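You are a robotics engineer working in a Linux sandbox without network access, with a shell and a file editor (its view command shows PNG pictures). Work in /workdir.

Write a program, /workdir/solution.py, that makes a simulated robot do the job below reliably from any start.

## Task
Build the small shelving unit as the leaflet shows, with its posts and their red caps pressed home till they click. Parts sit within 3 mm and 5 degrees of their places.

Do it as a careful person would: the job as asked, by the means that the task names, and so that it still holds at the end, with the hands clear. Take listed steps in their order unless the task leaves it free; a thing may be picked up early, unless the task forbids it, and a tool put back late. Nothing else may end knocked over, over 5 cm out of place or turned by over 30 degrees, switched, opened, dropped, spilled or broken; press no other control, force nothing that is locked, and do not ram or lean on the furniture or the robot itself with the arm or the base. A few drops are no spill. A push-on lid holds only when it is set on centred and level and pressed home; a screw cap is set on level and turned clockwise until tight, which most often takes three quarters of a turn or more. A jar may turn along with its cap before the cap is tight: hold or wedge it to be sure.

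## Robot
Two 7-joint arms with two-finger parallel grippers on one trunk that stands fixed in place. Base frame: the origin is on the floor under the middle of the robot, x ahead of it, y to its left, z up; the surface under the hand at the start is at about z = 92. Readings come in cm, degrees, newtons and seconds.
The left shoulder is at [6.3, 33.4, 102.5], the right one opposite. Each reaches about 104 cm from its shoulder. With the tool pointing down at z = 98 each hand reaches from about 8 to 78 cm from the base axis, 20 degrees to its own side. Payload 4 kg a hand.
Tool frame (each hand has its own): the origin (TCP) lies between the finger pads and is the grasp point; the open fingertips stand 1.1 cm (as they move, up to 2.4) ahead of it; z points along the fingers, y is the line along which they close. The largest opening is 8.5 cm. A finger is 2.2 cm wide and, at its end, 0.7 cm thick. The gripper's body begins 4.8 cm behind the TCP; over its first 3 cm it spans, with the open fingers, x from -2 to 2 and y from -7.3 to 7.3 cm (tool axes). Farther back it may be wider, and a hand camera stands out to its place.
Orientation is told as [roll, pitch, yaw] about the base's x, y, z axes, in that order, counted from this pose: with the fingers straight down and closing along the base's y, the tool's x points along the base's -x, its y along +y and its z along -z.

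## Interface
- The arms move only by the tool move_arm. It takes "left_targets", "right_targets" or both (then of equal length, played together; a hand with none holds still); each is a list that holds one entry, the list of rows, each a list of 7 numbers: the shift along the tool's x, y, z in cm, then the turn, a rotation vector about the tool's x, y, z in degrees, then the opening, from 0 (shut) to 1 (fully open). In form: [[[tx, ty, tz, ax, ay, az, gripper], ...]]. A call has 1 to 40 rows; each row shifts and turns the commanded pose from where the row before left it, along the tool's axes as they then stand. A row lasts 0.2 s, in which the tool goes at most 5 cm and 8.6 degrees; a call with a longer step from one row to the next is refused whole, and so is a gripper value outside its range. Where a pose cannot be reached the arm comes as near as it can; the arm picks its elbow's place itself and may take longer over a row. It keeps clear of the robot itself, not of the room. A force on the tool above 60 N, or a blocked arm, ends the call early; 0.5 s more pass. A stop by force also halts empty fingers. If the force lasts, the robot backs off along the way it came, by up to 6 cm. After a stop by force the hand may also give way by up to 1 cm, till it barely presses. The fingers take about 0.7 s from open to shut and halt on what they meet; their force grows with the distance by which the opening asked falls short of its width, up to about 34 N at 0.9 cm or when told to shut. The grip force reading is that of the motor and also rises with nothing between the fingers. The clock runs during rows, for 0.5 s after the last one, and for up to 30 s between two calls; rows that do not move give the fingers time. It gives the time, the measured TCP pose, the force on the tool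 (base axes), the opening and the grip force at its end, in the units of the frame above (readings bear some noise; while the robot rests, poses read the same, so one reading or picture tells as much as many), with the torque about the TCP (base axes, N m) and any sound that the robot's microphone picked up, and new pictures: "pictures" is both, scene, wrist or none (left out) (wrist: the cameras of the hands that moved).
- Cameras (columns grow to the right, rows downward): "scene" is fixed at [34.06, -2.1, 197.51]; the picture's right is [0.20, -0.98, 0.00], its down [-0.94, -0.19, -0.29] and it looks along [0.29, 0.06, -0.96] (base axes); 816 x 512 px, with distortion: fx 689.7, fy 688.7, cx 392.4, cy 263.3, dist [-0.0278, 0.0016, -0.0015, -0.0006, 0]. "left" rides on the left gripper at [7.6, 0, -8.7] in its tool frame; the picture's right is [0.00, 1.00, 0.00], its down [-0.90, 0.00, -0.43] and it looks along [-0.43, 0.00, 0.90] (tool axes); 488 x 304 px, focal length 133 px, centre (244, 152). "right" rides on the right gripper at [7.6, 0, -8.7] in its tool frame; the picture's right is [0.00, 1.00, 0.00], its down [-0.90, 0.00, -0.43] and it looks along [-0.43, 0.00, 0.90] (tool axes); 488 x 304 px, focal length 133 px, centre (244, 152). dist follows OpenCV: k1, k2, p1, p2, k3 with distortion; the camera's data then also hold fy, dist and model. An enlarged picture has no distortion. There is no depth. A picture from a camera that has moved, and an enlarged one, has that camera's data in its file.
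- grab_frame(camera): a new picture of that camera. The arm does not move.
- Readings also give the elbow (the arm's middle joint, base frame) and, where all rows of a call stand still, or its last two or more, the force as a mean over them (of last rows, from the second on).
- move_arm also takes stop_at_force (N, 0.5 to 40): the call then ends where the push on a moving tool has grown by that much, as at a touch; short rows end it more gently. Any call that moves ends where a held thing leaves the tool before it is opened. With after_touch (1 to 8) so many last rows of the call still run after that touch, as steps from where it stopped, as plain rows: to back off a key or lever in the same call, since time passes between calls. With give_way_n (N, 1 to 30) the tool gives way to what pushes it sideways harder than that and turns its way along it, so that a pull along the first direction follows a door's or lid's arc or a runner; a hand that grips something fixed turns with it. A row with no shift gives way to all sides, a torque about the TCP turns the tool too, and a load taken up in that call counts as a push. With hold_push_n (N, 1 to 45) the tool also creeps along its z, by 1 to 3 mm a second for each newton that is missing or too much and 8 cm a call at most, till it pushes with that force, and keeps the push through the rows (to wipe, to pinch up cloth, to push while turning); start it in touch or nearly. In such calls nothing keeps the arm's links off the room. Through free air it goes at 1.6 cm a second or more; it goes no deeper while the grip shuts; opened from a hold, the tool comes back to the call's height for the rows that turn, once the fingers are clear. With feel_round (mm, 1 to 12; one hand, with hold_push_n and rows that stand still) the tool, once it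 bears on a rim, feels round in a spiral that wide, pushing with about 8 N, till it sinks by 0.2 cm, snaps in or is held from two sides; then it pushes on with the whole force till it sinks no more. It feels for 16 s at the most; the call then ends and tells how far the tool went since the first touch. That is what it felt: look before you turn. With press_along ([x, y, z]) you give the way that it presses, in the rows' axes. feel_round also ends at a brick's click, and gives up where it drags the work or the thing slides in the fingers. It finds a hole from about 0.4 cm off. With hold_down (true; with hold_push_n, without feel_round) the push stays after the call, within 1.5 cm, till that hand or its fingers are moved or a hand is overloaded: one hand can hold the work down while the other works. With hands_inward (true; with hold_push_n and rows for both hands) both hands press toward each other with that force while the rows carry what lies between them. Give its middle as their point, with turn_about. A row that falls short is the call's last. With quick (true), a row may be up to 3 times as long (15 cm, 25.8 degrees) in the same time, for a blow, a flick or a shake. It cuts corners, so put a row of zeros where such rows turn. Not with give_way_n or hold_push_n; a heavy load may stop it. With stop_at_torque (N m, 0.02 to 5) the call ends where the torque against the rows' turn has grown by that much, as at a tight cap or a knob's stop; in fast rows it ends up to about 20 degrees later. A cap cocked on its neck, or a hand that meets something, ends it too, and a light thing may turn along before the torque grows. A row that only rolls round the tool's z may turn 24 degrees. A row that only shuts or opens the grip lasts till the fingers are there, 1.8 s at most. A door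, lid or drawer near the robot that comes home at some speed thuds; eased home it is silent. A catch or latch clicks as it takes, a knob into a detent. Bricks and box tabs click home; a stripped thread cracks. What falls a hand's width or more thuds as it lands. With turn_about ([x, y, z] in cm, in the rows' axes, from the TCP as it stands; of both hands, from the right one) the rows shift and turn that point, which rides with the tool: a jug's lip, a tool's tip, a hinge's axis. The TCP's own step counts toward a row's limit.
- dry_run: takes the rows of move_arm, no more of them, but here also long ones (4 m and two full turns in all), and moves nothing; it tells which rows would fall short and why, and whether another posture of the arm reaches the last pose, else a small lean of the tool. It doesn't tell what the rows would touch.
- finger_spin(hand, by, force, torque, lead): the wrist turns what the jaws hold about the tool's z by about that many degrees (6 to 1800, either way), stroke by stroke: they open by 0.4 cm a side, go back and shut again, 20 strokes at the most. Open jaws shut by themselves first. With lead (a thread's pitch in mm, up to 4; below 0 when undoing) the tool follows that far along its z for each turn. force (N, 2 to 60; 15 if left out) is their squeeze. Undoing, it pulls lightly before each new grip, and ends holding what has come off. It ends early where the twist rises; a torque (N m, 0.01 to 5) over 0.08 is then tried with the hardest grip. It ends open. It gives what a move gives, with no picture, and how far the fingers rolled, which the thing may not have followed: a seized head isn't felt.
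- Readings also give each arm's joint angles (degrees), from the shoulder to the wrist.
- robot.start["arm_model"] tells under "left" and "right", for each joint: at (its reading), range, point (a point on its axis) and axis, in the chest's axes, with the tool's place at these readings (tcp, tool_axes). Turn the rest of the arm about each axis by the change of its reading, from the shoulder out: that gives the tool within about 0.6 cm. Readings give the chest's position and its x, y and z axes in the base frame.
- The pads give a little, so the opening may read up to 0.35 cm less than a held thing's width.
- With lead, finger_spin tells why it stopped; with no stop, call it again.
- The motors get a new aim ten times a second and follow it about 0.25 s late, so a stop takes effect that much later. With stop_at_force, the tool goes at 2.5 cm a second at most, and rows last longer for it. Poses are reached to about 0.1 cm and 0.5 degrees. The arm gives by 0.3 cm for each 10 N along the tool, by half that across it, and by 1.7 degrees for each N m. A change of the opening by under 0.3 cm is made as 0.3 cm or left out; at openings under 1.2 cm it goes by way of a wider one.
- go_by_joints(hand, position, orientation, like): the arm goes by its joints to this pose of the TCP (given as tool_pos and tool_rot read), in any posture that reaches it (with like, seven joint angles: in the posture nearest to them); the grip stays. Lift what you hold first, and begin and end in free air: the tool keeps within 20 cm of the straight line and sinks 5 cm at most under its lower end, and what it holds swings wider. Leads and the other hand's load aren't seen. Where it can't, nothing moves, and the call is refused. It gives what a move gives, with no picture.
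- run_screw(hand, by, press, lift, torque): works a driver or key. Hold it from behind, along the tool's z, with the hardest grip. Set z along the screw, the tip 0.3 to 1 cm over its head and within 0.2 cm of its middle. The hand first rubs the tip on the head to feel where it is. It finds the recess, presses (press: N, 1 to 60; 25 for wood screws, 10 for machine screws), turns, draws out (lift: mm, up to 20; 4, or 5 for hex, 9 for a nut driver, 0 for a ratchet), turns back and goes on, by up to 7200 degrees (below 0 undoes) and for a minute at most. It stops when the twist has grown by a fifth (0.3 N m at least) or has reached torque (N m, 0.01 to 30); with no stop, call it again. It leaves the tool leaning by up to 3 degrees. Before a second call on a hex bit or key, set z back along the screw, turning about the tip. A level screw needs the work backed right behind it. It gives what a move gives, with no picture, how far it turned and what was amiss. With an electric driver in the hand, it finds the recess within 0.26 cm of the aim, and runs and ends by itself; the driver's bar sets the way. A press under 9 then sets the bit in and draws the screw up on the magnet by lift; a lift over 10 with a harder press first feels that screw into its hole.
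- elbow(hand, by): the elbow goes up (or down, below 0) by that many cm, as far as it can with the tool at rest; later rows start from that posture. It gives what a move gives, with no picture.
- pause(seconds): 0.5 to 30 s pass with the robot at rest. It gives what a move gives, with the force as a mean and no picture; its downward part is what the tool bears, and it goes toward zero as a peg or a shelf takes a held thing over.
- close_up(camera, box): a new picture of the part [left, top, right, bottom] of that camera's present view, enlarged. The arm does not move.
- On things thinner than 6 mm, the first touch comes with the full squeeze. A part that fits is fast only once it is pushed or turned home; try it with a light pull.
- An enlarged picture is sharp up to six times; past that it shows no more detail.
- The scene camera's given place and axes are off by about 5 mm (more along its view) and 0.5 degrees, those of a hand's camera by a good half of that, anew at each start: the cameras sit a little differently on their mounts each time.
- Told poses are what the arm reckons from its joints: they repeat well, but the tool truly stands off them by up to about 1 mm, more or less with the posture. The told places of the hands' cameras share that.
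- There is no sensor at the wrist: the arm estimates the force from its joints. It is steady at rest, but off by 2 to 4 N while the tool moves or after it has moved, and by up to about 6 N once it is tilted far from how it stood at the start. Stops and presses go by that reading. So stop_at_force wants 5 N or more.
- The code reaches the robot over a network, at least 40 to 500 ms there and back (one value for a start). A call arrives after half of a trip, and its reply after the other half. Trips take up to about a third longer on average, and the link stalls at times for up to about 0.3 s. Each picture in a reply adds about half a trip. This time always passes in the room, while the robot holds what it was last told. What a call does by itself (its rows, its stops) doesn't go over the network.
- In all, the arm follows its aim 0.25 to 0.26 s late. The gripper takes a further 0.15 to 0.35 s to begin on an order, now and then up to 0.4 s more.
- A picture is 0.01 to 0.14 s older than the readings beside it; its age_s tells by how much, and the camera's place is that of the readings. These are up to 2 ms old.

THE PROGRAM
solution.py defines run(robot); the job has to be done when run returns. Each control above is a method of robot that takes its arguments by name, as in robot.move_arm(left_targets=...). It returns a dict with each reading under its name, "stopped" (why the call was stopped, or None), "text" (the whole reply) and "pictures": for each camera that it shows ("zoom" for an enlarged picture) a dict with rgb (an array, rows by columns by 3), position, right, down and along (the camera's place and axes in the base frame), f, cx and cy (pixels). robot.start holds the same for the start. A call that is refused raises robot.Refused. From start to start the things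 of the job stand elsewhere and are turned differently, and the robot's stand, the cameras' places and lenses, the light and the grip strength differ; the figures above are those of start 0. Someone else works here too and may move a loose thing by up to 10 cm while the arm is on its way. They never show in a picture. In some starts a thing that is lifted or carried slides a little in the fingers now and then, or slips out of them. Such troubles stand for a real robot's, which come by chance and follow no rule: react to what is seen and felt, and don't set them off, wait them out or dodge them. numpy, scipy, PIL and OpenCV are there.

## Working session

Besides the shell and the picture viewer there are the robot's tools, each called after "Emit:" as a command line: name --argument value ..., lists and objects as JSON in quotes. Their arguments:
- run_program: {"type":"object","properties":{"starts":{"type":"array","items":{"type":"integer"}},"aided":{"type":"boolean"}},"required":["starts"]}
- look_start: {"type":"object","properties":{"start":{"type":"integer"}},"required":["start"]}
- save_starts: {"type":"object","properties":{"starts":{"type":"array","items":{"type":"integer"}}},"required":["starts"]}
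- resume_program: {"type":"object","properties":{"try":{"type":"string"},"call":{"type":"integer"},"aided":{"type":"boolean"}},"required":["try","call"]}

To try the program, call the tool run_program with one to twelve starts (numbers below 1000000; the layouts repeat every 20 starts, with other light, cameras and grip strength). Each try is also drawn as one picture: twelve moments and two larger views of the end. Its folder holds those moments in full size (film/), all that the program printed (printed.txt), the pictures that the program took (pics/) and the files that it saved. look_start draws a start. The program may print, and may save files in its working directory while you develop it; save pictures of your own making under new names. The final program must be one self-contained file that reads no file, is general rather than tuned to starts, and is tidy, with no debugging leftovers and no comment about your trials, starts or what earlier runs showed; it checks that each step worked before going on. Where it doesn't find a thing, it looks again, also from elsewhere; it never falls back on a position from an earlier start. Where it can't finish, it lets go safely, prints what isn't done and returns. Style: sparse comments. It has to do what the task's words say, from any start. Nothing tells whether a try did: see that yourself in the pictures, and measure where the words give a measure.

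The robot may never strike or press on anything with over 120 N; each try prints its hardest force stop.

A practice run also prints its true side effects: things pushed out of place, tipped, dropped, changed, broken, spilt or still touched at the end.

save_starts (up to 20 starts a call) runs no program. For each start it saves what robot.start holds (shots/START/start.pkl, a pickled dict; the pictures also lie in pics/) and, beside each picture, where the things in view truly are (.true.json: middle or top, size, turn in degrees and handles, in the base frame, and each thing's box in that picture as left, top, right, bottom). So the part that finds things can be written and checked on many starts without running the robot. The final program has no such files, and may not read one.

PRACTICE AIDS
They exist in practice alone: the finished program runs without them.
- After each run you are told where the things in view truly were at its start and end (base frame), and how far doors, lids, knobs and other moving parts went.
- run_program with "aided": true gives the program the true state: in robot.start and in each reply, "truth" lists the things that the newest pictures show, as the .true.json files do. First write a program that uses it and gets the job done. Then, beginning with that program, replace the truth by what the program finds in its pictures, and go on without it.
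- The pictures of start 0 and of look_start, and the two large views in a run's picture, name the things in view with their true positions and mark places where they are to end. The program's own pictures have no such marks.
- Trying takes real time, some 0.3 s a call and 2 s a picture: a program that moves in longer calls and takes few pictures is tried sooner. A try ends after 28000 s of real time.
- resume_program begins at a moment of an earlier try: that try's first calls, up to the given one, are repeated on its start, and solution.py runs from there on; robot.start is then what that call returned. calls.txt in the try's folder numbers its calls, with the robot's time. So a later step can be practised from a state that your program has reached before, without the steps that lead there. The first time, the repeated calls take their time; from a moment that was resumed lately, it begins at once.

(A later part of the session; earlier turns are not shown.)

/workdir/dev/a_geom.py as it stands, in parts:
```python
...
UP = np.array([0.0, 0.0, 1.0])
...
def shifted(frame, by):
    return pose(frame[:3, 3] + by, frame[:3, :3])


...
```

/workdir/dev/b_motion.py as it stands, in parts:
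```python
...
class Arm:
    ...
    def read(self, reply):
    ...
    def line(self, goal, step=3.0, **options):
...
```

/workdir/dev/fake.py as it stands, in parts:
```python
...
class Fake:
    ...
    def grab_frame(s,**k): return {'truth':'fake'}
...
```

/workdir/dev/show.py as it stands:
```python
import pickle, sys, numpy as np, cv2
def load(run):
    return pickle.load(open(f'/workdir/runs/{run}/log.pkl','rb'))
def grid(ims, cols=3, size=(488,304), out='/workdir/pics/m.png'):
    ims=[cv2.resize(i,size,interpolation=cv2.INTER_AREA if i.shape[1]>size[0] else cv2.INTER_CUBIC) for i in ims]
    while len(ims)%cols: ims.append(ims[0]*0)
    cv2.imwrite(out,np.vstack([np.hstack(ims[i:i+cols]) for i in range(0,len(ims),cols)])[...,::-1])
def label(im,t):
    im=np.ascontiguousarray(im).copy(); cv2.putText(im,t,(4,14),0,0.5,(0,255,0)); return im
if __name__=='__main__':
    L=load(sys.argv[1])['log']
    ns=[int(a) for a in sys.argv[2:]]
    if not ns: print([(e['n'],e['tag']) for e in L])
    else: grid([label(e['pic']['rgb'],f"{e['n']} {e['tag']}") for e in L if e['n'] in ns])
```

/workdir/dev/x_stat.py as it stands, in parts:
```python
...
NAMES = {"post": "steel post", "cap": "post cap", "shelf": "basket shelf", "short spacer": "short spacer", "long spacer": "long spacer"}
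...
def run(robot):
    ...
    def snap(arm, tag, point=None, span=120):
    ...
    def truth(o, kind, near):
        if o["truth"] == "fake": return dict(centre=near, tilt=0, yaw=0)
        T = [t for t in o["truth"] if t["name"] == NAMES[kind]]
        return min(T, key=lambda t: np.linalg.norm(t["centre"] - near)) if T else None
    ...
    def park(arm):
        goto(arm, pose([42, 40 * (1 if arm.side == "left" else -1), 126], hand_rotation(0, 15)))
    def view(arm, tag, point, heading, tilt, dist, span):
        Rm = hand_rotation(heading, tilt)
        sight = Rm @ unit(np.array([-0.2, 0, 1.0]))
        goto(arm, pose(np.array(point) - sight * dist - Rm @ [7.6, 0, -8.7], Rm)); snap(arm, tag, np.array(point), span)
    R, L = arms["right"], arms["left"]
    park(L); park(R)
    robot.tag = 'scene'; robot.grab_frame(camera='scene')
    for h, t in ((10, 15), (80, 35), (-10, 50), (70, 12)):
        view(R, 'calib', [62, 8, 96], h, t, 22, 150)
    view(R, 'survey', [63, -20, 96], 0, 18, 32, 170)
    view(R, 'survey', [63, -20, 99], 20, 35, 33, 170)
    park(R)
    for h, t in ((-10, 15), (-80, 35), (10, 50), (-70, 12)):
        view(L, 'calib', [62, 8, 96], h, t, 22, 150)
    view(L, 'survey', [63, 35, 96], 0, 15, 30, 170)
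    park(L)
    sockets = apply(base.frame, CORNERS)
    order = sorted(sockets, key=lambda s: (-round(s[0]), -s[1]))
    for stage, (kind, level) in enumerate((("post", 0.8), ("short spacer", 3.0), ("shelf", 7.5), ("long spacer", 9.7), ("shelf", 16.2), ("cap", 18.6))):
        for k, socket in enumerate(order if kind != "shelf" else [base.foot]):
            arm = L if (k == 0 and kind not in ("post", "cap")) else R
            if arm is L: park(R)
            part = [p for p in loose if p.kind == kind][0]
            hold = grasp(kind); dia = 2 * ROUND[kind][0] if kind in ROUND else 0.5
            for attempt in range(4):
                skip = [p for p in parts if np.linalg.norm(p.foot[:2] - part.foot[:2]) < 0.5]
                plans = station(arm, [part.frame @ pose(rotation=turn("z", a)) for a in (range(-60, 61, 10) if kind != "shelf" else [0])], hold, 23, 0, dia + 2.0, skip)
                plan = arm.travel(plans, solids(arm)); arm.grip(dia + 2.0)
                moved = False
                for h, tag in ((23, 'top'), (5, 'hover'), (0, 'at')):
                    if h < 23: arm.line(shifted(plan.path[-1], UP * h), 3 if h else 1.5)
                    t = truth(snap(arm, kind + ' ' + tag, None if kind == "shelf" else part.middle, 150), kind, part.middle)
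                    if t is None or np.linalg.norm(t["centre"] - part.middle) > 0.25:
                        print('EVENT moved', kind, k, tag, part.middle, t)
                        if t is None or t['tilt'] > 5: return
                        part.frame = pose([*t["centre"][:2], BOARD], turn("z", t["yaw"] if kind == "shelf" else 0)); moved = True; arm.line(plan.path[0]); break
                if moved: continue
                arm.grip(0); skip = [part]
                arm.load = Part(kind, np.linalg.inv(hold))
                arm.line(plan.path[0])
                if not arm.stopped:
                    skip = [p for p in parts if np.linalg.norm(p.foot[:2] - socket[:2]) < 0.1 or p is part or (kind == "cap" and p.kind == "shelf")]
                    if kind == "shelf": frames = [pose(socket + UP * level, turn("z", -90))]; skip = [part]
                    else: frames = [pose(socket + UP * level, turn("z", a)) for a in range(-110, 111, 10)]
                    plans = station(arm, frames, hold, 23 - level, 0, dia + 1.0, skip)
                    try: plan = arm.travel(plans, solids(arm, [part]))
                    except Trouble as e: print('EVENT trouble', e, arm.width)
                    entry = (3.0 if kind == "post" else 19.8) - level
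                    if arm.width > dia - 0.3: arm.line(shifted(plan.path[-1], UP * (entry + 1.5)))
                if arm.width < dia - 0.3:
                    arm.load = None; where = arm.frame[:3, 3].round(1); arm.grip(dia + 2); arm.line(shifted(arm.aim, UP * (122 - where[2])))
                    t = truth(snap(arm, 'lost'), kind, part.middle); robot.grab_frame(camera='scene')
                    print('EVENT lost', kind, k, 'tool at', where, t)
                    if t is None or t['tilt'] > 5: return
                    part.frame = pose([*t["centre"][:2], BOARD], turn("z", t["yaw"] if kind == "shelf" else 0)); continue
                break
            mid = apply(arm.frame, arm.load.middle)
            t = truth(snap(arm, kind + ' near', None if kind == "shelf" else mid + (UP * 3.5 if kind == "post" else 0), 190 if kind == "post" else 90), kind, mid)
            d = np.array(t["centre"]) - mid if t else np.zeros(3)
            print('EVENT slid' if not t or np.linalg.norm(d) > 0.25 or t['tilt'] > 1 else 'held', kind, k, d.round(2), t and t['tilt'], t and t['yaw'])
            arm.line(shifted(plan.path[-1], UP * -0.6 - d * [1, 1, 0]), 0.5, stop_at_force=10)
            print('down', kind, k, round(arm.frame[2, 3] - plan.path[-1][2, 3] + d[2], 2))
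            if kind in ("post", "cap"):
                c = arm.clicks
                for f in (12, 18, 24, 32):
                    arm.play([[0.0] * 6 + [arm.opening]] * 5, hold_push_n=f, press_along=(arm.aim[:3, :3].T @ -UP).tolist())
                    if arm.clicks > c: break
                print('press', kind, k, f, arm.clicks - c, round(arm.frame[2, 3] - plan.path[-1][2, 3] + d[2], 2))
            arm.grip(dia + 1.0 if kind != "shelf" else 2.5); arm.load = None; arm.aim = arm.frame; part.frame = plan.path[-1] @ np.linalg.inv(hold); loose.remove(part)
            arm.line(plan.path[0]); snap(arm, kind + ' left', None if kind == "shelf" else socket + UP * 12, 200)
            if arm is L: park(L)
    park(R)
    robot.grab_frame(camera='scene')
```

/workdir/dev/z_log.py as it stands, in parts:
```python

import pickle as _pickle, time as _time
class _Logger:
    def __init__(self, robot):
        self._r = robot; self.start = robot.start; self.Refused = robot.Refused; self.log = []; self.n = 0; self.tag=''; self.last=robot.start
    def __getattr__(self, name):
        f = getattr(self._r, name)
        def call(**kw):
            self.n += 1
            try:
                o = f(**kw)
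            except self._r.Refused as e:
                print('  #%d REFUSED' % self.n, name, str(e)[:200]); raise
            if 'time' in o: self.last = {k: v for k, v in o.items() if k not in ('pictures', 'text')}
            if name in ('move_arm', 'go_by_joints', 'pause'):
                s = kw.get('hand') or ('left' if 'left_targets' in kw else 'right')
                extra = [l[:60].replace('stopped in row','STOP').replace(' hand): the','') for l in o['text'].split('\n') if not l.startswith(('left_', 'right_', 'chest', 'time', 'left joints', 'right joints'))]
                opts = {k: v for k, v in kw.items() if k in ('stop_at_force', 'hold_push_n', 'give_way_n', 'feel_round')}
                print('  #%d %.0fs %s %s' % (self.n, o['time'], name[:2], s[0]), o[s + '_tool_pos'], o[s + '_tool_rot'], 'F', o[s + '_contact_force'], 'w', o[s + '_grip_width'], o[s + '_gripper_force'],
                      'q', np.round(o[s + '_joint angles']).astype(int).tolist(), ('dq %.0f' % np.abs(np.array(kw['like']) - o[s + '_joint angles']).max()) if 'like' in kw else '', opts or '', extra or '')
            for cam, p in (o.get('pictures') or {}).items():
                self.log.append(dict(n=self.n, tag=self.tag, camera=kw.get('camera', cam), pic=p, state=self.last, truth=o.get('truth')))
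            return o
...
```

View /workdir/runs/010_start1/film.png

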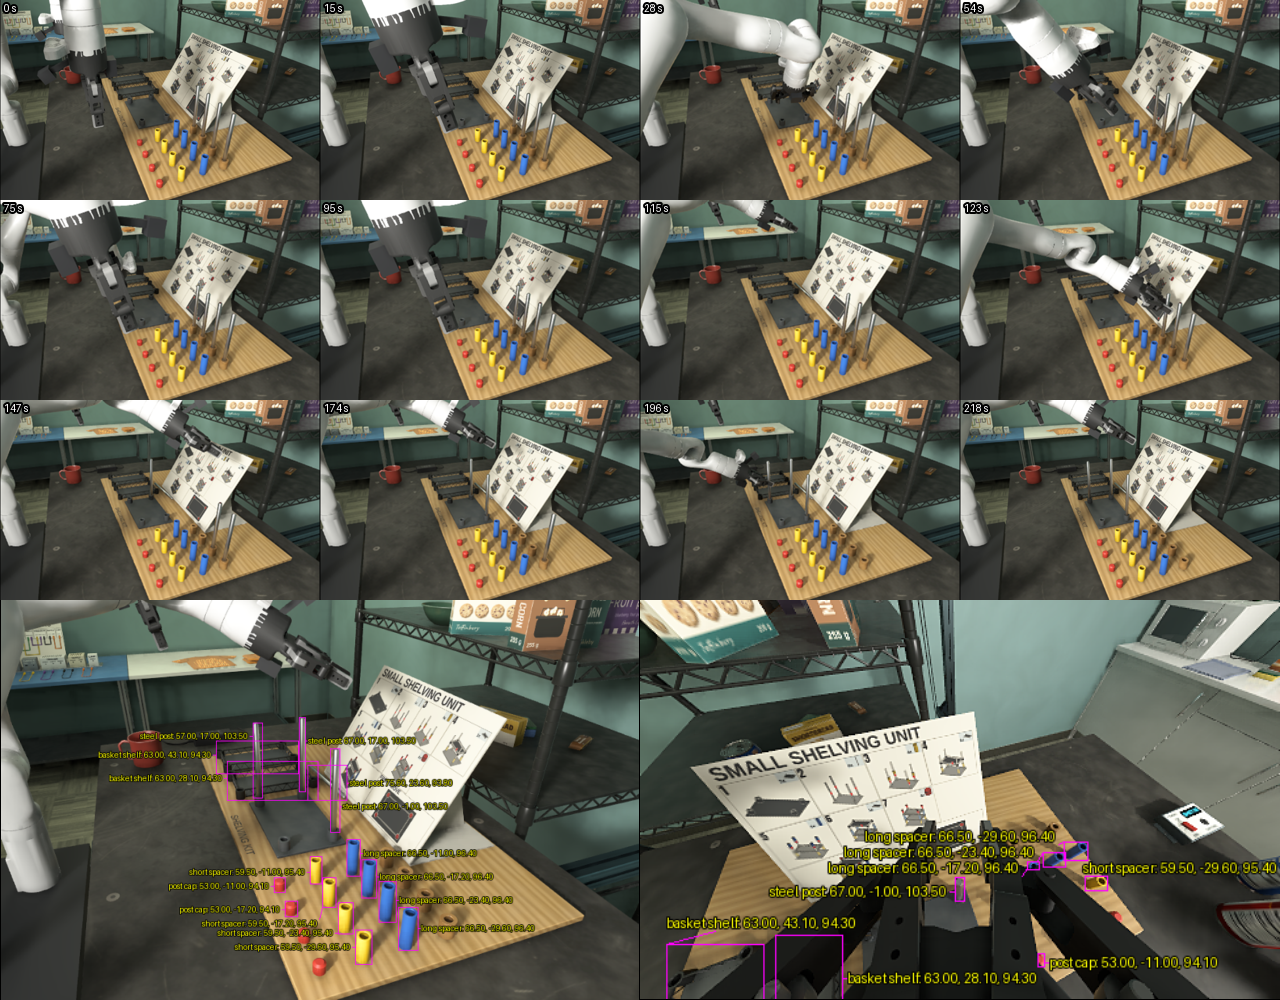

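```bash
cd /workdir; python3 dev/show.py 010_start1; sed -n 30,42p runs/010_start1/printed.txt | cut -c1-260; grep -n -B6 'slid' runs/010_start12/printed.txt | cut -c1-150 | head -40
```

```text
[(3, 'scene'), (7, 'calib'), (9, 'calib'), (13, 'calib'), (15, 'calib'), (17, 'survey'), (19, 'survey'), (22, 'calib'), (24, 'calib'), (28, 'calib'), (30, 'calib'), (32, 'survey'), (38, 'post top'), (40, 'post hover'), (42, 'post at'), (49, 'lost'), (50, 'lost'), (53, 'post top'), (55, 'post hover'), (57, 'post at'), (62, 'post near'), (69, 'post left'), (72, 'post top'), (76, 'post top'), (78, 'post hover'), (80, 'post at'), (85, 'post near'), (91, 'post left'), (94, 'post top'), (98, 'post top'), (100, 'post hover'), (102, 'post at'), (107, 'post near'), (113, 'post left'), (116, 'post top'), (120, 'post top'), (124, 'post top'), (128, 'post top')]
  #45 113s go r [68.82, 10.88, 126.12] [0.1, 59.5, -174.5] F [-2.8, 3.2, -0.2] w 0.0 36.1 q [43, 36, -14, 46, 56, 60, -57] dq 5  ['heard: thud, thud', 'stopped (right held thing left the tool; the comm']
  #46 114s go r [66.53, 16.94, 125.96] [-0.3, 60.0, -170.3] F [0.5, -0.7, 2.3] w 0.0 36.4 q [50, 38, -9, 42, 51, 60, -55] dq 0  
  #47 115s mo r [66.53, 16.91, 126.0] [-0.3, 60.0, -170.4] F [0.4, -0.7, 2.4] w 3.2 0.1 q [50, 38, -9, 42, 52, 60, -55]   
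  #48 116s mo r [66.43, 16.98, 122.07] [-0.5, 60.2, -170.4] F [0.1, 0.1, -0.3] w 3.2 0.0 q [50, 37, -7, 51, 54, 54, -62]   
EVENT lost post 0 tool at [ 66.5  16.9 126. ] {'name': 'steel post', 'centre': [73.5, -17.2, 102.7], 'size': [1.2, 1.2, 19.0], 'yaw': -90.0, 'tilt': 0, 'foot_top_z': [93.2, 112.2]}
  #51 119s go r [73.03, -16.74, 126.04] [0.0, 60.0, 149.9] F [1.0, 0.8, 1.4] w 3.2 0.0 q [37, 31, 7, 54, 52, 69, -70] dq 1  
  #52 121s mo r [73.08, -16.98, 126.06] [0.0, 60.1, 149.9] F [1.5, 2.1, 1.3] w 3.2 0.0 q [37, 31, 7, 54, 52, 69, -70]   
  #54 123s mo r [73.05, -16.94, 107.94] [0.1, 60.1, 150.0] F [0.7, 1.9, 1.8] w 3.2 0.0 q [41, 36, 13, 80, 62, 51, -99]   
  #56 124s mo r [73.03, -16.92, 102.99] [0.0, 60.1, 149.9] F [0.3, 2.6, 1.2] w 3.2 0.1 q [43, 39, 15, 84, 66, 47, -107]   
  #58 126s mo r [73.04, -16.94, 103.01] [0.1, 60.1, 149.9] F [0.2, 2.6, 1.3] w 1.17 44.0 q [43, 39, 15, 84, 66, 47, -107]   
  #59 128s mo r [73.07, -16.92, 125.99] [0.1, 60.0, 149.9] F [-1.3, 1.1, 0.0] w 1.17 44.4 q [38, 31, 9, 54, 50, 68, -70]   
  #60 130s go r [66.51, 16.97, 126.03] [0.2, 60.1, -169.6] F [0.5, -1.7, -0.7] w 1.17 44.7 q [50, 38, -9, 42, 51, 60, -54] dq 0  
  #61 132s mo r [66.42, 16.97, 107.54] [0.0, 60.2, -169.7] F [-2.0, -1.0, 0.4] w 1.17 44.7 q [55, 40, 4, 71, 66, 38, -87]   
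42-  #57 148s mo r [73.09, -16.89, 108.06] [-0.2, 60.1, 139.8] F [1.2, 1.4, -2.8] w 3.24 0.1 q [34, 41, -2, 68, 66, 69, -102]   
43-  #59 151s mo r [73.11, -16.86, 102.96] [0.1, 60.0, 140.0] F [3.6, 1.3, -2.4] w 3.24 0.1 q [35, 44, -1, 73, 68, 66, -108]   
44-  #61 153s mo r [73.13, -16.85, 103.03] [0.0, 59.9, 139.9] F [3.7, 1.2, -2.3] w 1.17 28.6 q [35, 44, -1, 73, 68, 66, -108]   
45-  #62 155s mo r [73.07, -16.8, 125.96] [0.2, 60.0, 140.1] F [1.6, 1.9, -4.2] w 1.17 29.1 q [34, 39, -4, 39, 60, 85, -73]   
46-  #63 158s go r [66.54, -0.9, 125.95] [0.2, 60.0, 160.0] F [3.2, 2.1, -3.2] w 1.17 29.4 q [46, 34, -7, 49, 61, 78, -74] dq 2  
47-  #64 160s mo r [66.51, -0.81, 107.52] [0.1, 60.0, 160.0] F [2.6, 1.9, -4.7] w 1.17 28.6 q [47, 38, -4, 76, 70, 63, -103]   
48:EVENT slid post 1 [ 0.   -0.11 -1.32] 0 -65.0
--
57-  #74 179s mo r [73.03, -23.07, 108.02] [0.2, 60.1, 140.1] F [1.5, 1.4, -1.9] w 3.24 0.0 q [28, 37, -4, 77, 69, 64, -103]   
58-  #76 181s mo r [73.1, -23.07, 102.96] [0.3, 59.9, 140.2] F [2.8, 3.0, -2.7] w 3.24 0.0 q [29, 40, -2, 81, 72, 60, -111]   
59-  #78 183s mo r [73.11, -23.09, 103.0] [0.2, 59.9, 140.1] F [3.0, 3.3, -2.4] w 1.17 28.3 q [29, 40, -2, 81, 72, 60, -111]   
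60-  #79 186s mo r [73.17, -23.1, 125.89] [0.4, 59.8, 140.3] F [3.6, 1.8, -5.7] w 1.17 28.3 q [27, 33, -7, 50, 61, 79, -75]   
61-  #80 189s go r [56.55, 16.98, 126.02] [0.4, 60.2, -179.7] F [6.9, 2.3, -4.8] w 1.17 29.1 q [61, 36, -8, 46, 61, 75, -71] dq 2  
62-  #81 192s mo r [56.47, 17.0, 107.46] [0.5, 60.2, -179.7] F [4.3, 1.0, -2.9] w 1.17 28.4 q [63, 39, -3, 74, 70, 59, -100]   
63:EVENT slid post 2 [ 0.01 -0.1  -1.06] 1 -45.0
--
255-  #308 669s mo r [52.47, -10.56, 95.93] [0.0, 40.0, 140.1] F [2.0, 0.6, -3.8] w 1.89 28.9 q [58, 32, 14, 96, 40, 57, -109]   
256-  #309 671s mo r [52.47, -10.58, 119.01] [0.0, 39.9, 140.1] F [1.7, 1.1, -3.2] w 1.89 29.1 q [56, 22, 13, 66, 35, 88, -84]   
257-  #310 674s go r [57.15, -1.5, 118.95] [1.9, 33.4, 164.3] F [1.0, 2.0, -2.0] w 1.89 28.7 q [52, 28, 10, 52, 24, 84, -58] dq 1  
258-  #311 676s go r [61.75, 7.57, 118.97] [-0.7, 33.1, -173.2] F [3.1, 2.4, -2.9] w 1.89 29.1 q [48, 35, 9, 40, 13, 77, -34] dq 1  
259-  #312 678s go r [66.42, 16.71, 118.95] [-0.3, 40.2, -150.3] F [2.6, 0.8, -1.8] w 1.89 28.9 q [44, 43, 8, 30, 2, 68, -11] dq 0  
260-  #313 680s mo r [66.35, 16.66, 117.45] [-0.2, 40.4, -150.3] F [3.0, 0.4, -1.9] w 1.89 28.8 q [45, 41, 8, 36, 2, 63, -12]   
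261:EVENT slid cap 0 [-0.08 -0.02 -0.29] 0 -20.0
```

```bash
cd /workdir; python3 - <<'E'
s=open('dev/z_log.py').read()
s=s.replace("import pickle as _pickle, time as _time\n","""import pickle as _pickle, time as _time
_out = open('moves.txt', 'w'); _print = print
def note(*a):
    _print(*a, file=_out, flush=True)
def print(*a):
    note(*a); _print(*a)
""")
s=s.replace("print('  #%d","note('  #%d")
open('dev/z_log.py','w').write(s)
s=open('dev/x_stat.py').read()
a=s.index("    robot.tag = 'scene'"); b=s.index("    sockets = apply")
s=s[:a]+s[b:]
s=s.replace("for h, tag in ((23, 'top'), (5, 'hover'), (0, 'at')):","for h, tag in ((0, 'at'),):")
s=s.replace("if h < 23: arm.line(shifted(plan.path[-1], UP * h), 3 if h else 1.5)","arm.line(shifted(plan.path[-1], UP * 5), 3); arm.line(plan.path[-1], 1.5)")
s=s.replace('''                    if t is None or np.linalg.norm(t["centre"] - part.middle) > 0.25:
                        print('EVENT moved', kind, k, tag, part.middle, t)
''','''                    if t is not None and np.linalg.norm(t["centre"] - part.middle) > 0.25 and t['centre'][2] < 104:
                        print('EVENT moved', kind, k, part.middle, t['centre'], t['tilt'], t['yaw'])
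''')
a=s.index("                    t = truth(snap(arm, 'lost')"); b=s.index("                break\n            mid")
s=s[:a]+'''                    print('EVENT lost', kind, k, 'tool at', where)
                    park(L); park(R); robot.tag = 'lost'; o = robot.grab_frame(camera='scene')
                    print([(t['centre'], t['tilt'], t['yaw']) for t in o['truth'] if t['name'] == NAMES[kind]])
                    view(R, 'lost', [63, 0, 96], 10, 25, 30, 250); park(R); view(L, 'lost', [63, 15, 96], -10, 20, 30, 250); park(L)
                    return
'''+s[b:]
s=s.replace("print('EVENT slid' if not t or np.linalg.norm(d) > 0.25 or t['tilt'] > 1 else 'held', kind","if not t or np.linalg.norm(d) > 0.25 or t['tilt'] > 1: print('EVENT slid', kind")
s=s.replace("print('down'","note('down'").replace("print('press'","note('press'")
s=s.replace('''; snap(arm, kind + ' left', None if kind == "shelf" else socket + UP * 12, 200)''','')
s=s.replace('''            d = np.array(t["centre"]) - mid if t else np.zeros(3)''','''            if t and np.linalg.norm(t['centre'] - mid) > 4: t = None
            d = np.array(t["centre"]) - mid if t else np.zeros(3)''').replace("if not t or np.linalg.norm(d) > 0.25 or t['tilt'] > 1: print","if t and (np.linalg.norm(d) > 0.25 or t['tilt'] > 1): print")
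open('dev/x_stat2.py','w').write(s)
E
cat dev/a_geom.py dev/b_motion.py dev/x_stat2.py dev/z_log.py > solution.py; cd /tmp; python3 /workdir/dev/fake.py | tail -3
```

```text
cpu 19 pictures 0 calls 312
```

Emit:
run_program --starts '[0,2,3,4,5,9,10,11]' --aided true

```text
start 0: the program ran to its end; ended at 627 s after 294 calls; force stops 0; side effects: none; picture: runs/011_start0/film.png
truly, at the start (base frame, cm): short spacer middle [59.5, -11.0, 95.4], turned -90.0 degrees; short spacer middle [59.5, -17.2, 95.4], turned -90.0 degrees; short spacer middle [59.5, -23.4, 95.4], turned -90.0 degrees; short spacer middle [59.5, -29.6, 95.4], turned -90.0 degrees; basket shelf middle [63.0, 28.1, 94.3], turned 0.0 degrees; long spacer middle [66.5, -11.0, 96.4], turned -90.0 degrees; long spacer middle [66.5, -17.2, 96.4], turned -90.0 degrees; long spacer middle [66.5, -23.4, 96.4], turned -90.0 degrees; long spacer middle [66.5, -29.6, 96.4], turned -90.0 degrees; basket shelf middle [63.0, 43.1, 94.3], turned 0.0 degrees; steel post middle [73.5, -11.0, 102.7], turned -90.0 degrees; steel post middle [73.5, -17.2, 102.7], turned -90.0 degrees; steel post middle [73.5, -23.4, 102.7], turned -90.0 degrees; steel post middle [73.5, -29.6, 102.7], turned -90.0 degrees; post cap middle [53.0, -11.0, 94.1], turned -90.0 degrees; post cap middle [53.0, -17.2, 94.1], turned -90.0 degrees
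truly, at the end (base frame, cm): short spacer middle [67.0, -1.0, 98.4], turned -19.0 degrees; short spacer middle [57.0, 17.0, 98.4], turned -50.0 degrees; short spacer middle [57.0, -1.0, 98.4], turned -61.0 degrees; basket shelf middle [62.0, 8.0, 101.8], turned -90.0 degrees; long spacer middle [67.0, -1.0, 106.1], turned 20.0 degrees; long spacer middle [57.0, 17.0, 106.1], turned -40.0 degrees; long spacer middle [57.0, -1.0, 106.1], turned -59.0 degrees; basket shelf middle [62.0, 8.0, 110.5], turned -90.0 degrees; steel post middle [57.0, 17.0, 103.5], turned -50.0 degrees; steel post middle [57.0, -1.0, 103.5], turned -70.0 degrees; post cap middle [67.0, 17.0, 112.7], turned -19.0 degrees; post cap middle [67.0, -1.0, 112.7], turned -50.0 degrees; post cap middle [57.0, 17.0, 112.7], turned -20.0 degrees; post cap middle [57.0, -1.0, 112.7], turned -59.0 degrees; can of soup middle [42.8, -54.0, 97.5], turned -70.0 degrees; raisin box middle [29.7, -53.8, 98.7], turned 0.0 degrees
cpu 19 pictures 37 calls 294

start 2: the program ran to its end; ended at 606 s after 294 calls; force stops 0; side effects: none; picture: runs/011_start2/film.png
truly, at the start (base frame, cm): short spacer middle [59.5, -11.0, 95.4], turned -90.0 degrees; short spacer middle [59.5, -17.2, 95.4], turned -90.0 degrees; short spacer middle [59.5, -23.4, 95.4], turned -90.0 degrees; short spacer middle [59.5, -29.6, 95.4], turned -90.0 degrees; basket shelf middle [63.0, 28.1, 94.3], turned 0.0 degrees; long spacer middle [66.5, -11.0, 96.4], turned -90.0 degrees; long spacer middle [66.5, -17.2, 96.4], turned -90.0 degrees; long spacer middle [66.5, -23.4, 96.4], turned -90.0 degrees; long spacer middle [66.5, -29.6, 96.4], turned -90.0 degrees; basket shelf middle [63.0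, 43.1, 94.3], turned 0.0 degrees; steel post middle [73.5, -11.0, 102.7], turned -90.0 degrees; steel post middle [73.5, -17.2, 102.7], turned -90.0 degrees; steel post middle [73.5, -23.4, 102.7], turned -90.0 degrees; steel post middle [73.5, -29.6, 102.7], turned -90.0 degrees; post cap middle [53.0, -11.0, 94.1], turned -90.0 degrees; post cap middle [53.0, -17.2, 94.1], turned -90.0 degrees
truly, at the end (base frame, cm): short spacer middle [67.0, -1.0, 98.4], turned -19.0 degrees; short spacer middle [57.0, 17.0, 98.4], turned -51.0 degrees; short spacer middle [57.0, -1.0, 98.4], turned -60.0 degrees; basket shelf middle [62.0, 8.1, 101.8], turned -90.0 degrees; long spacer middle [67.0, -1.0, 106.1], turned 20.0 degrees; long spacer middle [57.0, 17.0, 106.1], turned -40.0 degrees; long spacer middle [57.0, -1.0, 106.1], turned -59.0 degrees; basket shelf middle [62.0, 8.1, 110.5], turned -90.0 degrees; steel post middle [57.0, 17.0, 103.5], turned -50.0 degrees; steel post middle [57.0, -1.0, 103.5], turned -70.0 degrees; post cap middle [67.0, 17.0, 112.7], turned -19.0 degrees; post cap middle [67.0, -1.0, 112.7], turned -50.0 degrees; post cap middle [57.0, 17.0, 112.7], turned -20.0 degrees; post cap middle [57.0, -1.0, 112.7], turned -59.0 degrees; can of soup middle [42.8, -54.0, 97.5], turned -70.0 degrees; raisin box middle [29.7, -53.8, 98.7], turned 0.0 degrees
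cpu 18 pictures 37 calls 294

start 3: the program ran to its end; ended at 590 s after 294 calls; force stops 0; side effects: none; picture: runs/011_start3/film.png
truly, at the start (base frame, cm): short spacer middle [59.5, -11.0, 95.4], turned -90.0 degrees; short spacer middle [59.5, -17.2, 95.4], turned -90.0 degrees; short spacer middle [59.5, -23.4, 95.4], turned -90.0 degrees; short spacer middle [59.5, -29.6, 95.4], turned -90.0 degrees; basket shelf middle [63.0, 28.1, 94.3], turned 0.0 degrees; long spacer middle [66.5, -11.0, 96.4], turned -90.0 degrees; long spacer middle [66.5, -17.2, 96.4], turned -90.0 degrees; long spacer middle [66.5, -23.4, 96.4], turned -90.0 degrees; long spacer middle [66.5, -29.6, 96.4], turned -90.0 degrees; basket shelf middle [63.0, 43.1, 94.3], turned 0.0 degrees; steel post middle [73.5, -11.0, 102.7], turned -90.0 degrees; steel post middle [73.5, -17.2, 102.7], turned -90.0 degrees; steel post middle [73.5, -23.4, 102.7], turned -90.0 degrees; steel post middle [73.5, -29.6, 102.7], turned -90.0 degrees; post cap middle [53.0, -11.0, 94.1], turned -90.0 degrees; post cap middle [53.0, -17.2, 94.1], turned -90.0 degrees
truly, at the end (base frame, cm): short spacer middle [67.0, -0.9, 98.4], turned -19.0 degrees; short spacer middle [57.1, 17.0, 98.4], turned -51.0 degrees; short spacer middle [57.0, -0.9, 98.4], turned -60.0 degrees; basket shelf middle [62.1, 8.0, 101.8], turned -90.0 degrees; long spacer middle [67.0, -1.0, 106.1], turned 20.0 degrees; long spacer middle [57.1, 17.0, 106.1], turned -40.0 degrees; long spacer middle [57.1, -1.0, 106.1], turned -59.0 degrees; basket shelf middle [62.0, 8.0, 110.5], turned -90.0 degrees; steel post middle [57.0, 17.0, 103.5], turned -50.0 degrees; steel post middle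 [57.0, -1.0, 103.5], turned -70.0 degrees; post cap middle [67.0, 17.0, 112.7], turned -20.0 degrees; post cap middle [67.0, -1.0, 112.7], turned -51.0 degrees; post cap middle [57.0, 17.0, 112.7], turned -21.0 degrees; post cap middle [57.0, -1.0, 112.7], turned -59.0 degrees; can of soup middle [42.8, -54.0, 97.5], turned -70.0 degrees; raisin box middle [29.7, -53.8, 98.7], turned 0.0 degrees
cpu 20 pictures 37 calls 294

start 4: the program ran to its end; ended at 327 s after 151 calls; force stops 0; side effects: none; picture: runs/011_start4/film.png
truly, at the start (base frame, cm): short spacer middle [59.5, -11.0, 95.4], turned -90.0 degrees; short spacer middle [59.5, -17.2, 95.4], turned -90.0 degrees; short spacer middle [59.5, -23.4, 95.4], turned -90.0 degrees; short spacer middle [59.5, -29.6, 95.4], turned -90.0 degrees; basket shelf middle [63.0, 28.1, 94.3], turned 0.0 degrees; long spacer middle [66.5, -11.0, 96.4], turned -90.0 degrees; long spacer middle [66.5, -17.2, 96.4], turned -90.0 degrees; long spacer middle [66.5, -23.4, 96.4], turned -90.0 degrees; long spacer middle [66.5, -29.6, 96.4], turned -90.0 degrees; basket shelf middle [63.0, 43.1, 94.3], turned 0.0 degrees; steel post middle [73.5, -11.0, 102.7], turned -90.0 degrees; steel post middle [73.5, -17.2, 102.7], turned -90.0 degrees; steel post middle [73.5, -23.4, 102.7], turned -90.0 degrees; steel post middle [73.5, -29.6, 102.7], turned -90.0 degrees; post cap middle [53.0, -11.0, 94.1], turned -90.0 degrees; post cap middle [53.0, -17.2, 94.1], turned -90.0 degrees
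truly, at the end (base frame, cm): short spacer middle [67.0, 17.0, 98.4], turned -150.0 degrees; short spacer middle [67.0, -1.0, 98.4], turned -16.0 degrees; short spacer middle [57.0, 17.0, 98.4], turned -51.0 degrees; short spacer middle [57.0, -1.0, 98.4], turned -61.0 degrees; basket shelf middle [63.1, 27.3, 94.3], turned -2.0 degrees; long spacer middle [66.5, -11.0, 96.4], turned -90.0 degrees; long spacer middle [66.5, -17.2, 96.4], turned -90.0 degrees; long spacer middle [66.5, -23.4, 96.4], turned -90.0 degrees; long spacer middle [66.5, -29.6, 96.4], turned -90.0 degrees; basket shelf middle [63.0, 43.1, 94.3], turned 0.0 degrees; steel post middle [67.0, 17.0, 103.5], turned -70.0 degrees; steel post middle [67.0, -1.0, 103.5], turned -70.0 degrees; steel post middle [57.0, 17.0, 103.5], turned -50.0 degrees; steel post middle [57.0, -1.0, 103.5], turned -70.0 degrees; post cap middle [53.0, -11.0, 94.1], turned -90.0 degrees; post cap middle [53.0, -17.2, 94.1], turned -90.0 degrees
EVENT lost shelf 0 tool at [ 64.2  23.1 106.5]
[([63.1, 27.3, 94.3], 0, -2.0), ([63.0, 43.1, 94.3], 0, 0.0)]
cpu 9 pictures 20 calls 151

start 5: the program ran to its end; ended at 711 s after 295 calls; force stops 0; side effects: none; picture: runs/011_start5/film.png
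truly, at the start (base frame, cm): short spacer middle [59.5, -11.0, 95.4], turned -90.0 degrees; short spacer middle [59.5, -17.2, 95.4], turned -90.0 degrees; short spacer middle [59.5, -23.4, 95.4], turned -90.0 degrees; short spacer middle [59.5, -29.6, 95.4], turned -90.0 degrees; basket shelf middle [63.0, 28.1, 94.3], turned 0.0 degrees; long spacer middle [66.5, -11.0, 96.4], turned -90.0 degrees; long spacer middle [66.5, -17.2, 96.4], turned -90.0 degrees; long spacer middle [66.5, -23.4, 96.4], turned -90.0 degrees; long spacer middle [66.5, -29.6, 96.4], turned -90.0 degrees; basket shelf middle [63.0, 43.1, 94.3], turned 0.0 degrees; steel post middle [73.5, -11.0, 102.7], turned -90.0 degrees; steel post middle [73.5, -17.2, 102.7], turned -90.0 degrees; steel post middle [73.5, -23.4, 102.7], turned -90.0 degrees; steel post middle [73.5, -29.6, 102.7], turned -90.0 degrees; post cap middle [53.0, -11.0, 94.1], turned -90.0 degrees; post cap middle [53.0, -17.2, 94.1], turned -90.0 degrees
truly, at the end (base frame, cm): short spacer middle [67.0, -0.9, 98.4], turned -20.0 degrees; short spacer middle [57.0, 17.0, 98.4], turned -50.0 degrees; short spacer middle [57.0, -1.0, 98.4], turned -61.0 degrees; basket shelf middle [62.0, 8.0, 101.8], turned -90.0 degrees; long spacer middle [67.0, -0.9, 106.1], turned 20.0 degrees; long spacer middle [57.0, 17.1, 106.1], turned -40.0 degrees; long spacer middle [57.0, -1.0, 106.1], turned -59.0 degrees; basket shelf middle [62.0, 8.1, 110.5], turned -90.0 degrees; steel post middle [57.0, -1.0, 103.5], turned -70.0 degrees; post cap middle [67.0, 17.0, 112.7], turned -19.0 degrees; post cap middle [67.0, -1.0, 112.7], turned -51.0 degrees; post cap middle [57.0, 17.0, 112.7], turned -21.0 degrees; post cap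 middle [57.0, -1.0, 112.7], turned -60.0 degrees; can of soup middle [42.8, -54.0, 97.5], turned -70.0 degrees; raisin box middle [29.7, -53.8, 98.7], turned 0.0 degrees; mug middle [33.5, 54.3, 95.8], turned 168.0 degrees
cpu 19 pictures 37 calls 295

start 9: the program ran to its end; ended at 576 s after 294 calls; force stops 0; side effects: none; picture: runs/011_start9/film.png
truly, at the start (base frame, cm): short spacer middle [59.5, -11.0, 95.4], turned -90.0 degrees; short spacer middle [59.5, -17.2, 95.4], turned -90.0 degrees; short spacer middle [59.5, -23.4, 95.4], turned -90.0 degrees; short spacer middle [59.5, -29.6, 95.4], turned -90.0 degrees; basket shelf middle [63.0, 28.1, 94.3], turned 0.0 degrees; long spacer middle [66.5, -11.0, 96.4], turned -90.0 degrees; long spacer middle [66.5, -17.2, 96.4], turned -90.0 degrees; long spacer middle [66.5, -23.4, 96.4], turned -90.0 degrees; long spacer middle [66.5, -29.6, 96.4], turned -90.0 degrees; basket shelf middle [63.0, 43.1, 94.3], turned 0.0 degrees; steel post middle [73.5, -11.0, 102.7], turned -90.0 degrees; steel post middle [73.5, -17.2, 102.7], turned -90.0 degrees; steel post middle [73.5, -23.4, 102.7], turned -90.0 degrees; steel post middle [73.5, -29.6, 102.7], turned -90.0 degrees; post cap middle [53.0, -11.0, 94.1], turned -90.0 degrees; post cap middle [53.0, -17.2, 94.1], turned -90.0 degrees
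truly, at the end (base frame, cm): short spacer middle [67.0, -1.0, 98.4], turned -19.0 degrees; short spacer middle [57.0, 17.0, 98.4], turned -51.0 degrees; short spacer middle [57.0, -1.0, 98.4], turned -61.0 degrees; basket shelf middle [62.0, 8.1, 101.8], turned -90.0 degrees; long spacer middle [67.0, -0.9, 106.1], turned 20.0 degrees; long spacer middle [57.0, 17.0, 106.1], turned -50.0 degrees; long spacer middle [57.1, -1.0, 106.1], turned -60.0 degrees; basket shelf middle [62.0, 8.0, 110.5], turned -90.0 degrees; steel post middle [57.0, 17.0, 103.5], turned -50.0 degrees; steel post middle [57.0, -1.0, 103.5], turned -70.0 degrees; post cap middle [67.0, 17.0, 112.7], turned -19.0 degrees; post cap middle [67.0, -1.0, 112.7], turned -50.0 degrees; post cap middle [57.0, 17.0, 112.7], turned -20.0 degrees; post cap middle [57.0, -1.0, 112.7], turned -59.0 degrees; can of soup middle [42.8, -54.0, 97.5], turned -70.0 degrees; raisin box middle [29.7, -53.8, 98.7], turned 0.0 degrees
cpu 18 pictures 37 calls 294

start 10: the program ran to its end; ended at 109 s after 57 calls; force stops 0; side effects: none; picture: runs/011_start10/film.png
truly, at the start (base frame, cm): short spacer middle [59.5, -11.0, 95.4], turned -90.0 degrees; short spacer middle [59.5, -17.2, 95.4], turned -90.0 degrees; short spacer middle [59.5, -23.4, 95.4], turned -90.0 degrees; short spacer middle [59.5, -29.6, 95.4], turned -90.0 degrees; basket shelf middle [63.0, 28.1, 94.3], turned 0.0 degrees; long spacer middle [66.5, -11.0, 96.4], turned -90.0 degrees; long spacer middle [66.5, -17.2, 96.4], turned -90.0 degrees; long spacer middle [66.5, -23.4, 96.4], turned -90.0 degrees; long spacer middle [66.5, -29.6, 96.4], turned -90.0 degrees; basket shelf middle [63.0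, 43.1, 94.3], turned 0.0 degrees; steel post middle [73.5, -11.0, 102.7], turned -90.0 degrees; steel post middle [73.5, -17.2, 102.7], turned -90.0 degrees; steel post middle [73.5, -23.4, 102.7], turned -90.0 degrees; steel post middle [73.5, -29.6, 102.7], turned -90.0 degrees; post cap middle [53.0, -11.0, 94.1], turned -90.0 degrees; post cap middle [53.0, -17.2, 94.1], turned -90.0 degrees
truly, at the end (base frame, cm): short spacer middle [59.5, -11.0, 95.4], turned -90.0 degrees; short spacer middle [59.5, -17.2, 95.4], turned -90.0 degrees; short spacer middle [59.5, -23.4, 95.4], turned -90.0 degrees; short spacer middle [59.5, -29.6, 95.4], turned -90.0 degrees; basket shelf middle [63.0, 28.1, 94.3], turned 0.0 degrees; long spacer middle [66.5, -11.0, 96.4], turned -90.0 degrees; long spacer middle [66.5, -17.2, 96.4], turned -90.0 degrees; long spacer middle [66.5, -23.4, 96.4], turned -90.0 degrees; long spacer middle [66.5, -29.6, 96.4], turned -90.0 degrees; basket shelf middle [63.0, 43.1, 94.3], turned 0.0 degrees; steel post middle [67.0, 17.0, 103.5], turned -70.0 degrees; steel post middle [67.0, -1.0, 103.5], turned -82.0 degrees; steel post middle [62.7, 7.5, 94.6], turned 46.0 degrees; steel post middle [73.5, -29.6, 102.7], turned -90.0 degrees; post cap middle [53.0, -11.0, 94.1], turned -90.0 degrees; post cap middle [53.0, -17.2, 94.1], turned -90.0 degrees
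EVENT slid post 0 [ 0.06 -0.06 -1.14] 2 -71.0
EVENT lost post 2 tool at [ 56.5  17.  126. ]
[([67.0, 17.0, 103.5], 0, -70.0), ([67.0, -1.0, 103.5], 0, -82.0), ([62.7, 7.5, 94.6], 90, 46.0), ([73.5, -29.6, 102.7], 0, -90.0)]
cpu 4 pictures 8 calls 57

start 11: the program ran to its end; ended at 644 s after 296 calls; force stops 0; side effects: none; picture: runs/011_start11/film.png
truly, at the start (base frame, cm): short spacer middle [59.5, -11.0, 95.4], turned -90.0 degrees; short spacer middle [59.5, -17.2, 95.4], turned -90.0 degrees; short spacer middle [59.5, -23.4, 95.4], turned -90.0 degrees; short spacer middle [59.5, -29.6, 95.4], turned -90.0 degrees; basket shelf middle [63.0, 28.1, 94.3], turned 0.0 degrees; long spacer middle [66.5, -11.0, 96.4], turned -90.0 degrees; long spacer middle [66.5, -17.2, 96.4], turned -90.0 degrees; long spacer middle [66.5, -23.4, 96.4], turned -90.0 degrees; long spacer middle [66.5, -29.6, 96.4], turned -90.0 degrees; basket shelf middle [63.0, 43.1, 94.3], turned 0.0 degrees; steel post middle [73.5, -11.0, 102.7], turned -90.0 degrees; steel post middle [73.5, -17.2, 102.7], turned -90.0 degrees; steel post middle [73.5, -23.4, 102.7], turned -90.0 degrees; steel post middle [73.5, -29.6, 102.7], turned -90.0 degrees; post cap middle [53.0, -11.0, 94.1], turned -90.0 degrees; post cap middle [53.0, -17.2, 94.1], turned -90.0 degrees
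truly, at the end (base frame, cm): short spacer middle [67.0, -0.9, 98.4], turned -19.0 degrees; short spacer middle [57.0, 17.0, 98.4], turned -50.0 degrees; short spacer middle [57.0, -1.0, 98.4], turned -61.0 degrees; basket shelf middle [62.0, 8.0, 101.8], turned -90.0 degrees; long spacer middle [67.0, -1.0, 106.1], turned 20.0 degrees; long spacer middle [57.0, 17.0, 106.1], turned -40.0 degrees; long spacer middle [57.0, -1.0, 106.1], turned -60.0 degrees; basket shelf middle [62.0, 8.1, 110.5], turned -90.0 degrees; steel post middle [57.0, -1.0, 103.5], turned -72.0 degrees; post cap middle [67.0, 17.0, 112.7], turned -19.0 degrees; post cap middle [67.0, -1.0, 112.7], turned -50.0 degrees; post cap middle [57.0, 17.0, 112.7], turned -21.0 degrees; post cap middle [57.0, -1.0, 112.7], turned -59.0 degrees; can of soup middle [42.8, -54.0, 97.5], turned -70.0 degrees; raisin box middle [29.7, -53.8, 98.7], turned 0.0 degrees; mug middle [33.6, 54.3, 95.8], turned 168.0 degrees
cpu 19 pictures 37 calls 296
```

```bash
cd /workdir; for s in 4 10; do grep -B3 -A1 'left the' runs/011_start$s/moves.txt | cut -c1-200; done; grep -h -e REFUSED -e 'blocked' runs/011*/moves.txt | cut -c1-200 | head; grep -h '^press' runs/011*/moves.txt | awk '{print $2,$4,$5}' | sort | uniq -c; python3 - <<'E'
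import sys
sys.path.insert(0,'dev')
from show import *
L=load('011_start10')['log']; L2=load('010_start1')['log']
ims=[label(e['pic']['rgb'],e['tag']) for e in L[-3:]]+[label(e['pic']['rgb'],e['tag']) for e in L2 if e['n'] in (49,50,69)]
grid(ims,3,(612,384))
E
```

```text
  #136 303s mo l [64.3, 23.03, 101.2] [0.1, 15.1, -179.8] F [-0.6, 0.1, -0.2] w 2.53 0.1 q [17, 30, 10, 75, -3, 61, -8]   
  #137 305s mo l [64.31, 23.14, 96.24] [0.1, 15.1, -179.8] F [-0.5, 1.5, -0.7] w 2.53 0.1 q [16, 32, 9, 81, -3, 52, -8]   
  #139 307s mo l [64.29, 23.13, 96.21] [0.1, 15.1, -179.8] F [-1.2, 1.0, -0.7] w 0.4 34.3 q [16, 32, 9, 81, -3, 52, -8]   
  #140 308s mo l [64.21, 23.14, 106.46] [0.1, 15.1, -179.8] F [-0.1, 0.4, 0.8] w 0.0 27.5 q [16, 28, 9, 68, -2, 69, -8]   ['STOP 4 (left held thing left the tool; ']
  #141 309s mo l [64.24, 23.13, 106.45] [0.1, 15.1, -179.8] F [-0.5, 0.5, 0.7] w 2.49 0.1 q [16, 28, 9, 68, -2, 69, -8]   
  #39 78s mo r [73.14, -23.12, 102.94] [0.1, 60.0, 140.1] F [0.6, -0.6, 0.4] w 3.25 0.0 q [37, 40, 12, 82, 64, 53, -108]   
  #41 80s mo r [73.12, -23.09, 102.97] [0.1, 59.9, 140.2] F [0.5, 0.6, 0.9] w 1.15 39.5 q [37, 40, 12, 82, 64, 53, -108]   
  #42 82s mo r [73.14, -23.06, 125.97] [0.1, 60.0, 140.1] F [-1.0, 0.4, -0.6] w 1.15 39.8 q [34, 32, 8, 51, 52, 74, -72]   
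  #43 85s go r [64.63, 5.15, 125.94] [0.2, 59.6, 167.1] F [-1.6, 3.1, 0.3] w 0.0 29.5 q [58, 34, 10, 48, 48, 72, -68] dq 11  ['heard: thud, thud', 'stopped (right held thing left the tool; the comm']
  #44 87s go r [56.5, 16.99, 125.98] [0.2, 59.9, -179.9] F [-0.9, 0.4, -0.7] w 0.0 29.3 q [69, 35, 11, 46, 47, 70, -67] dq 1  
     23 cap 18 1
      1 cap 24 1
     27 post 18 1
      3 post 24 1
```

View /workdir/pics/m.png

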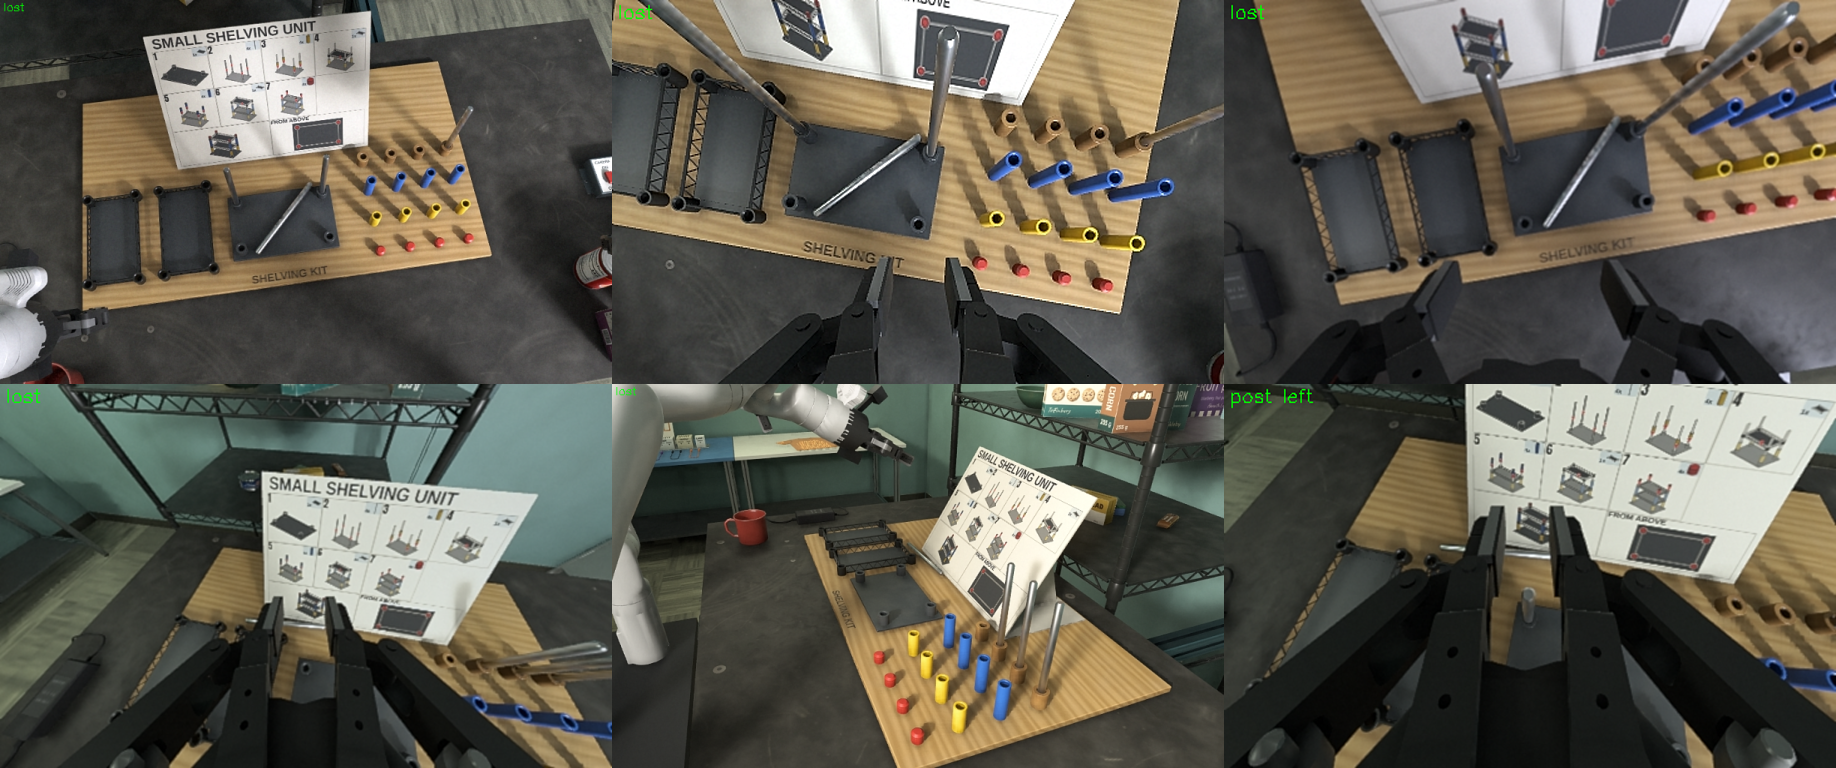

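```bash
cd /workdir; python3 - <<'E'
import sys
sys.path.insert(0,'dev')
from show import *
L=load('010_start12')['log']
pick={}
for e in L: pick.setdefault(e['tag'],[]).append(e)
ims=[]
for k in ('post','short spacer','cap','shelf'):
    for t in ('top','hover','at','near'):
        e=pick[k+' '+t][1]; ims.append(label(e['pic']['rgb'],f"{e['n']} {e['tag']}"))
grid(ims,4,(440,274))
E
```

```text
(no output)
```

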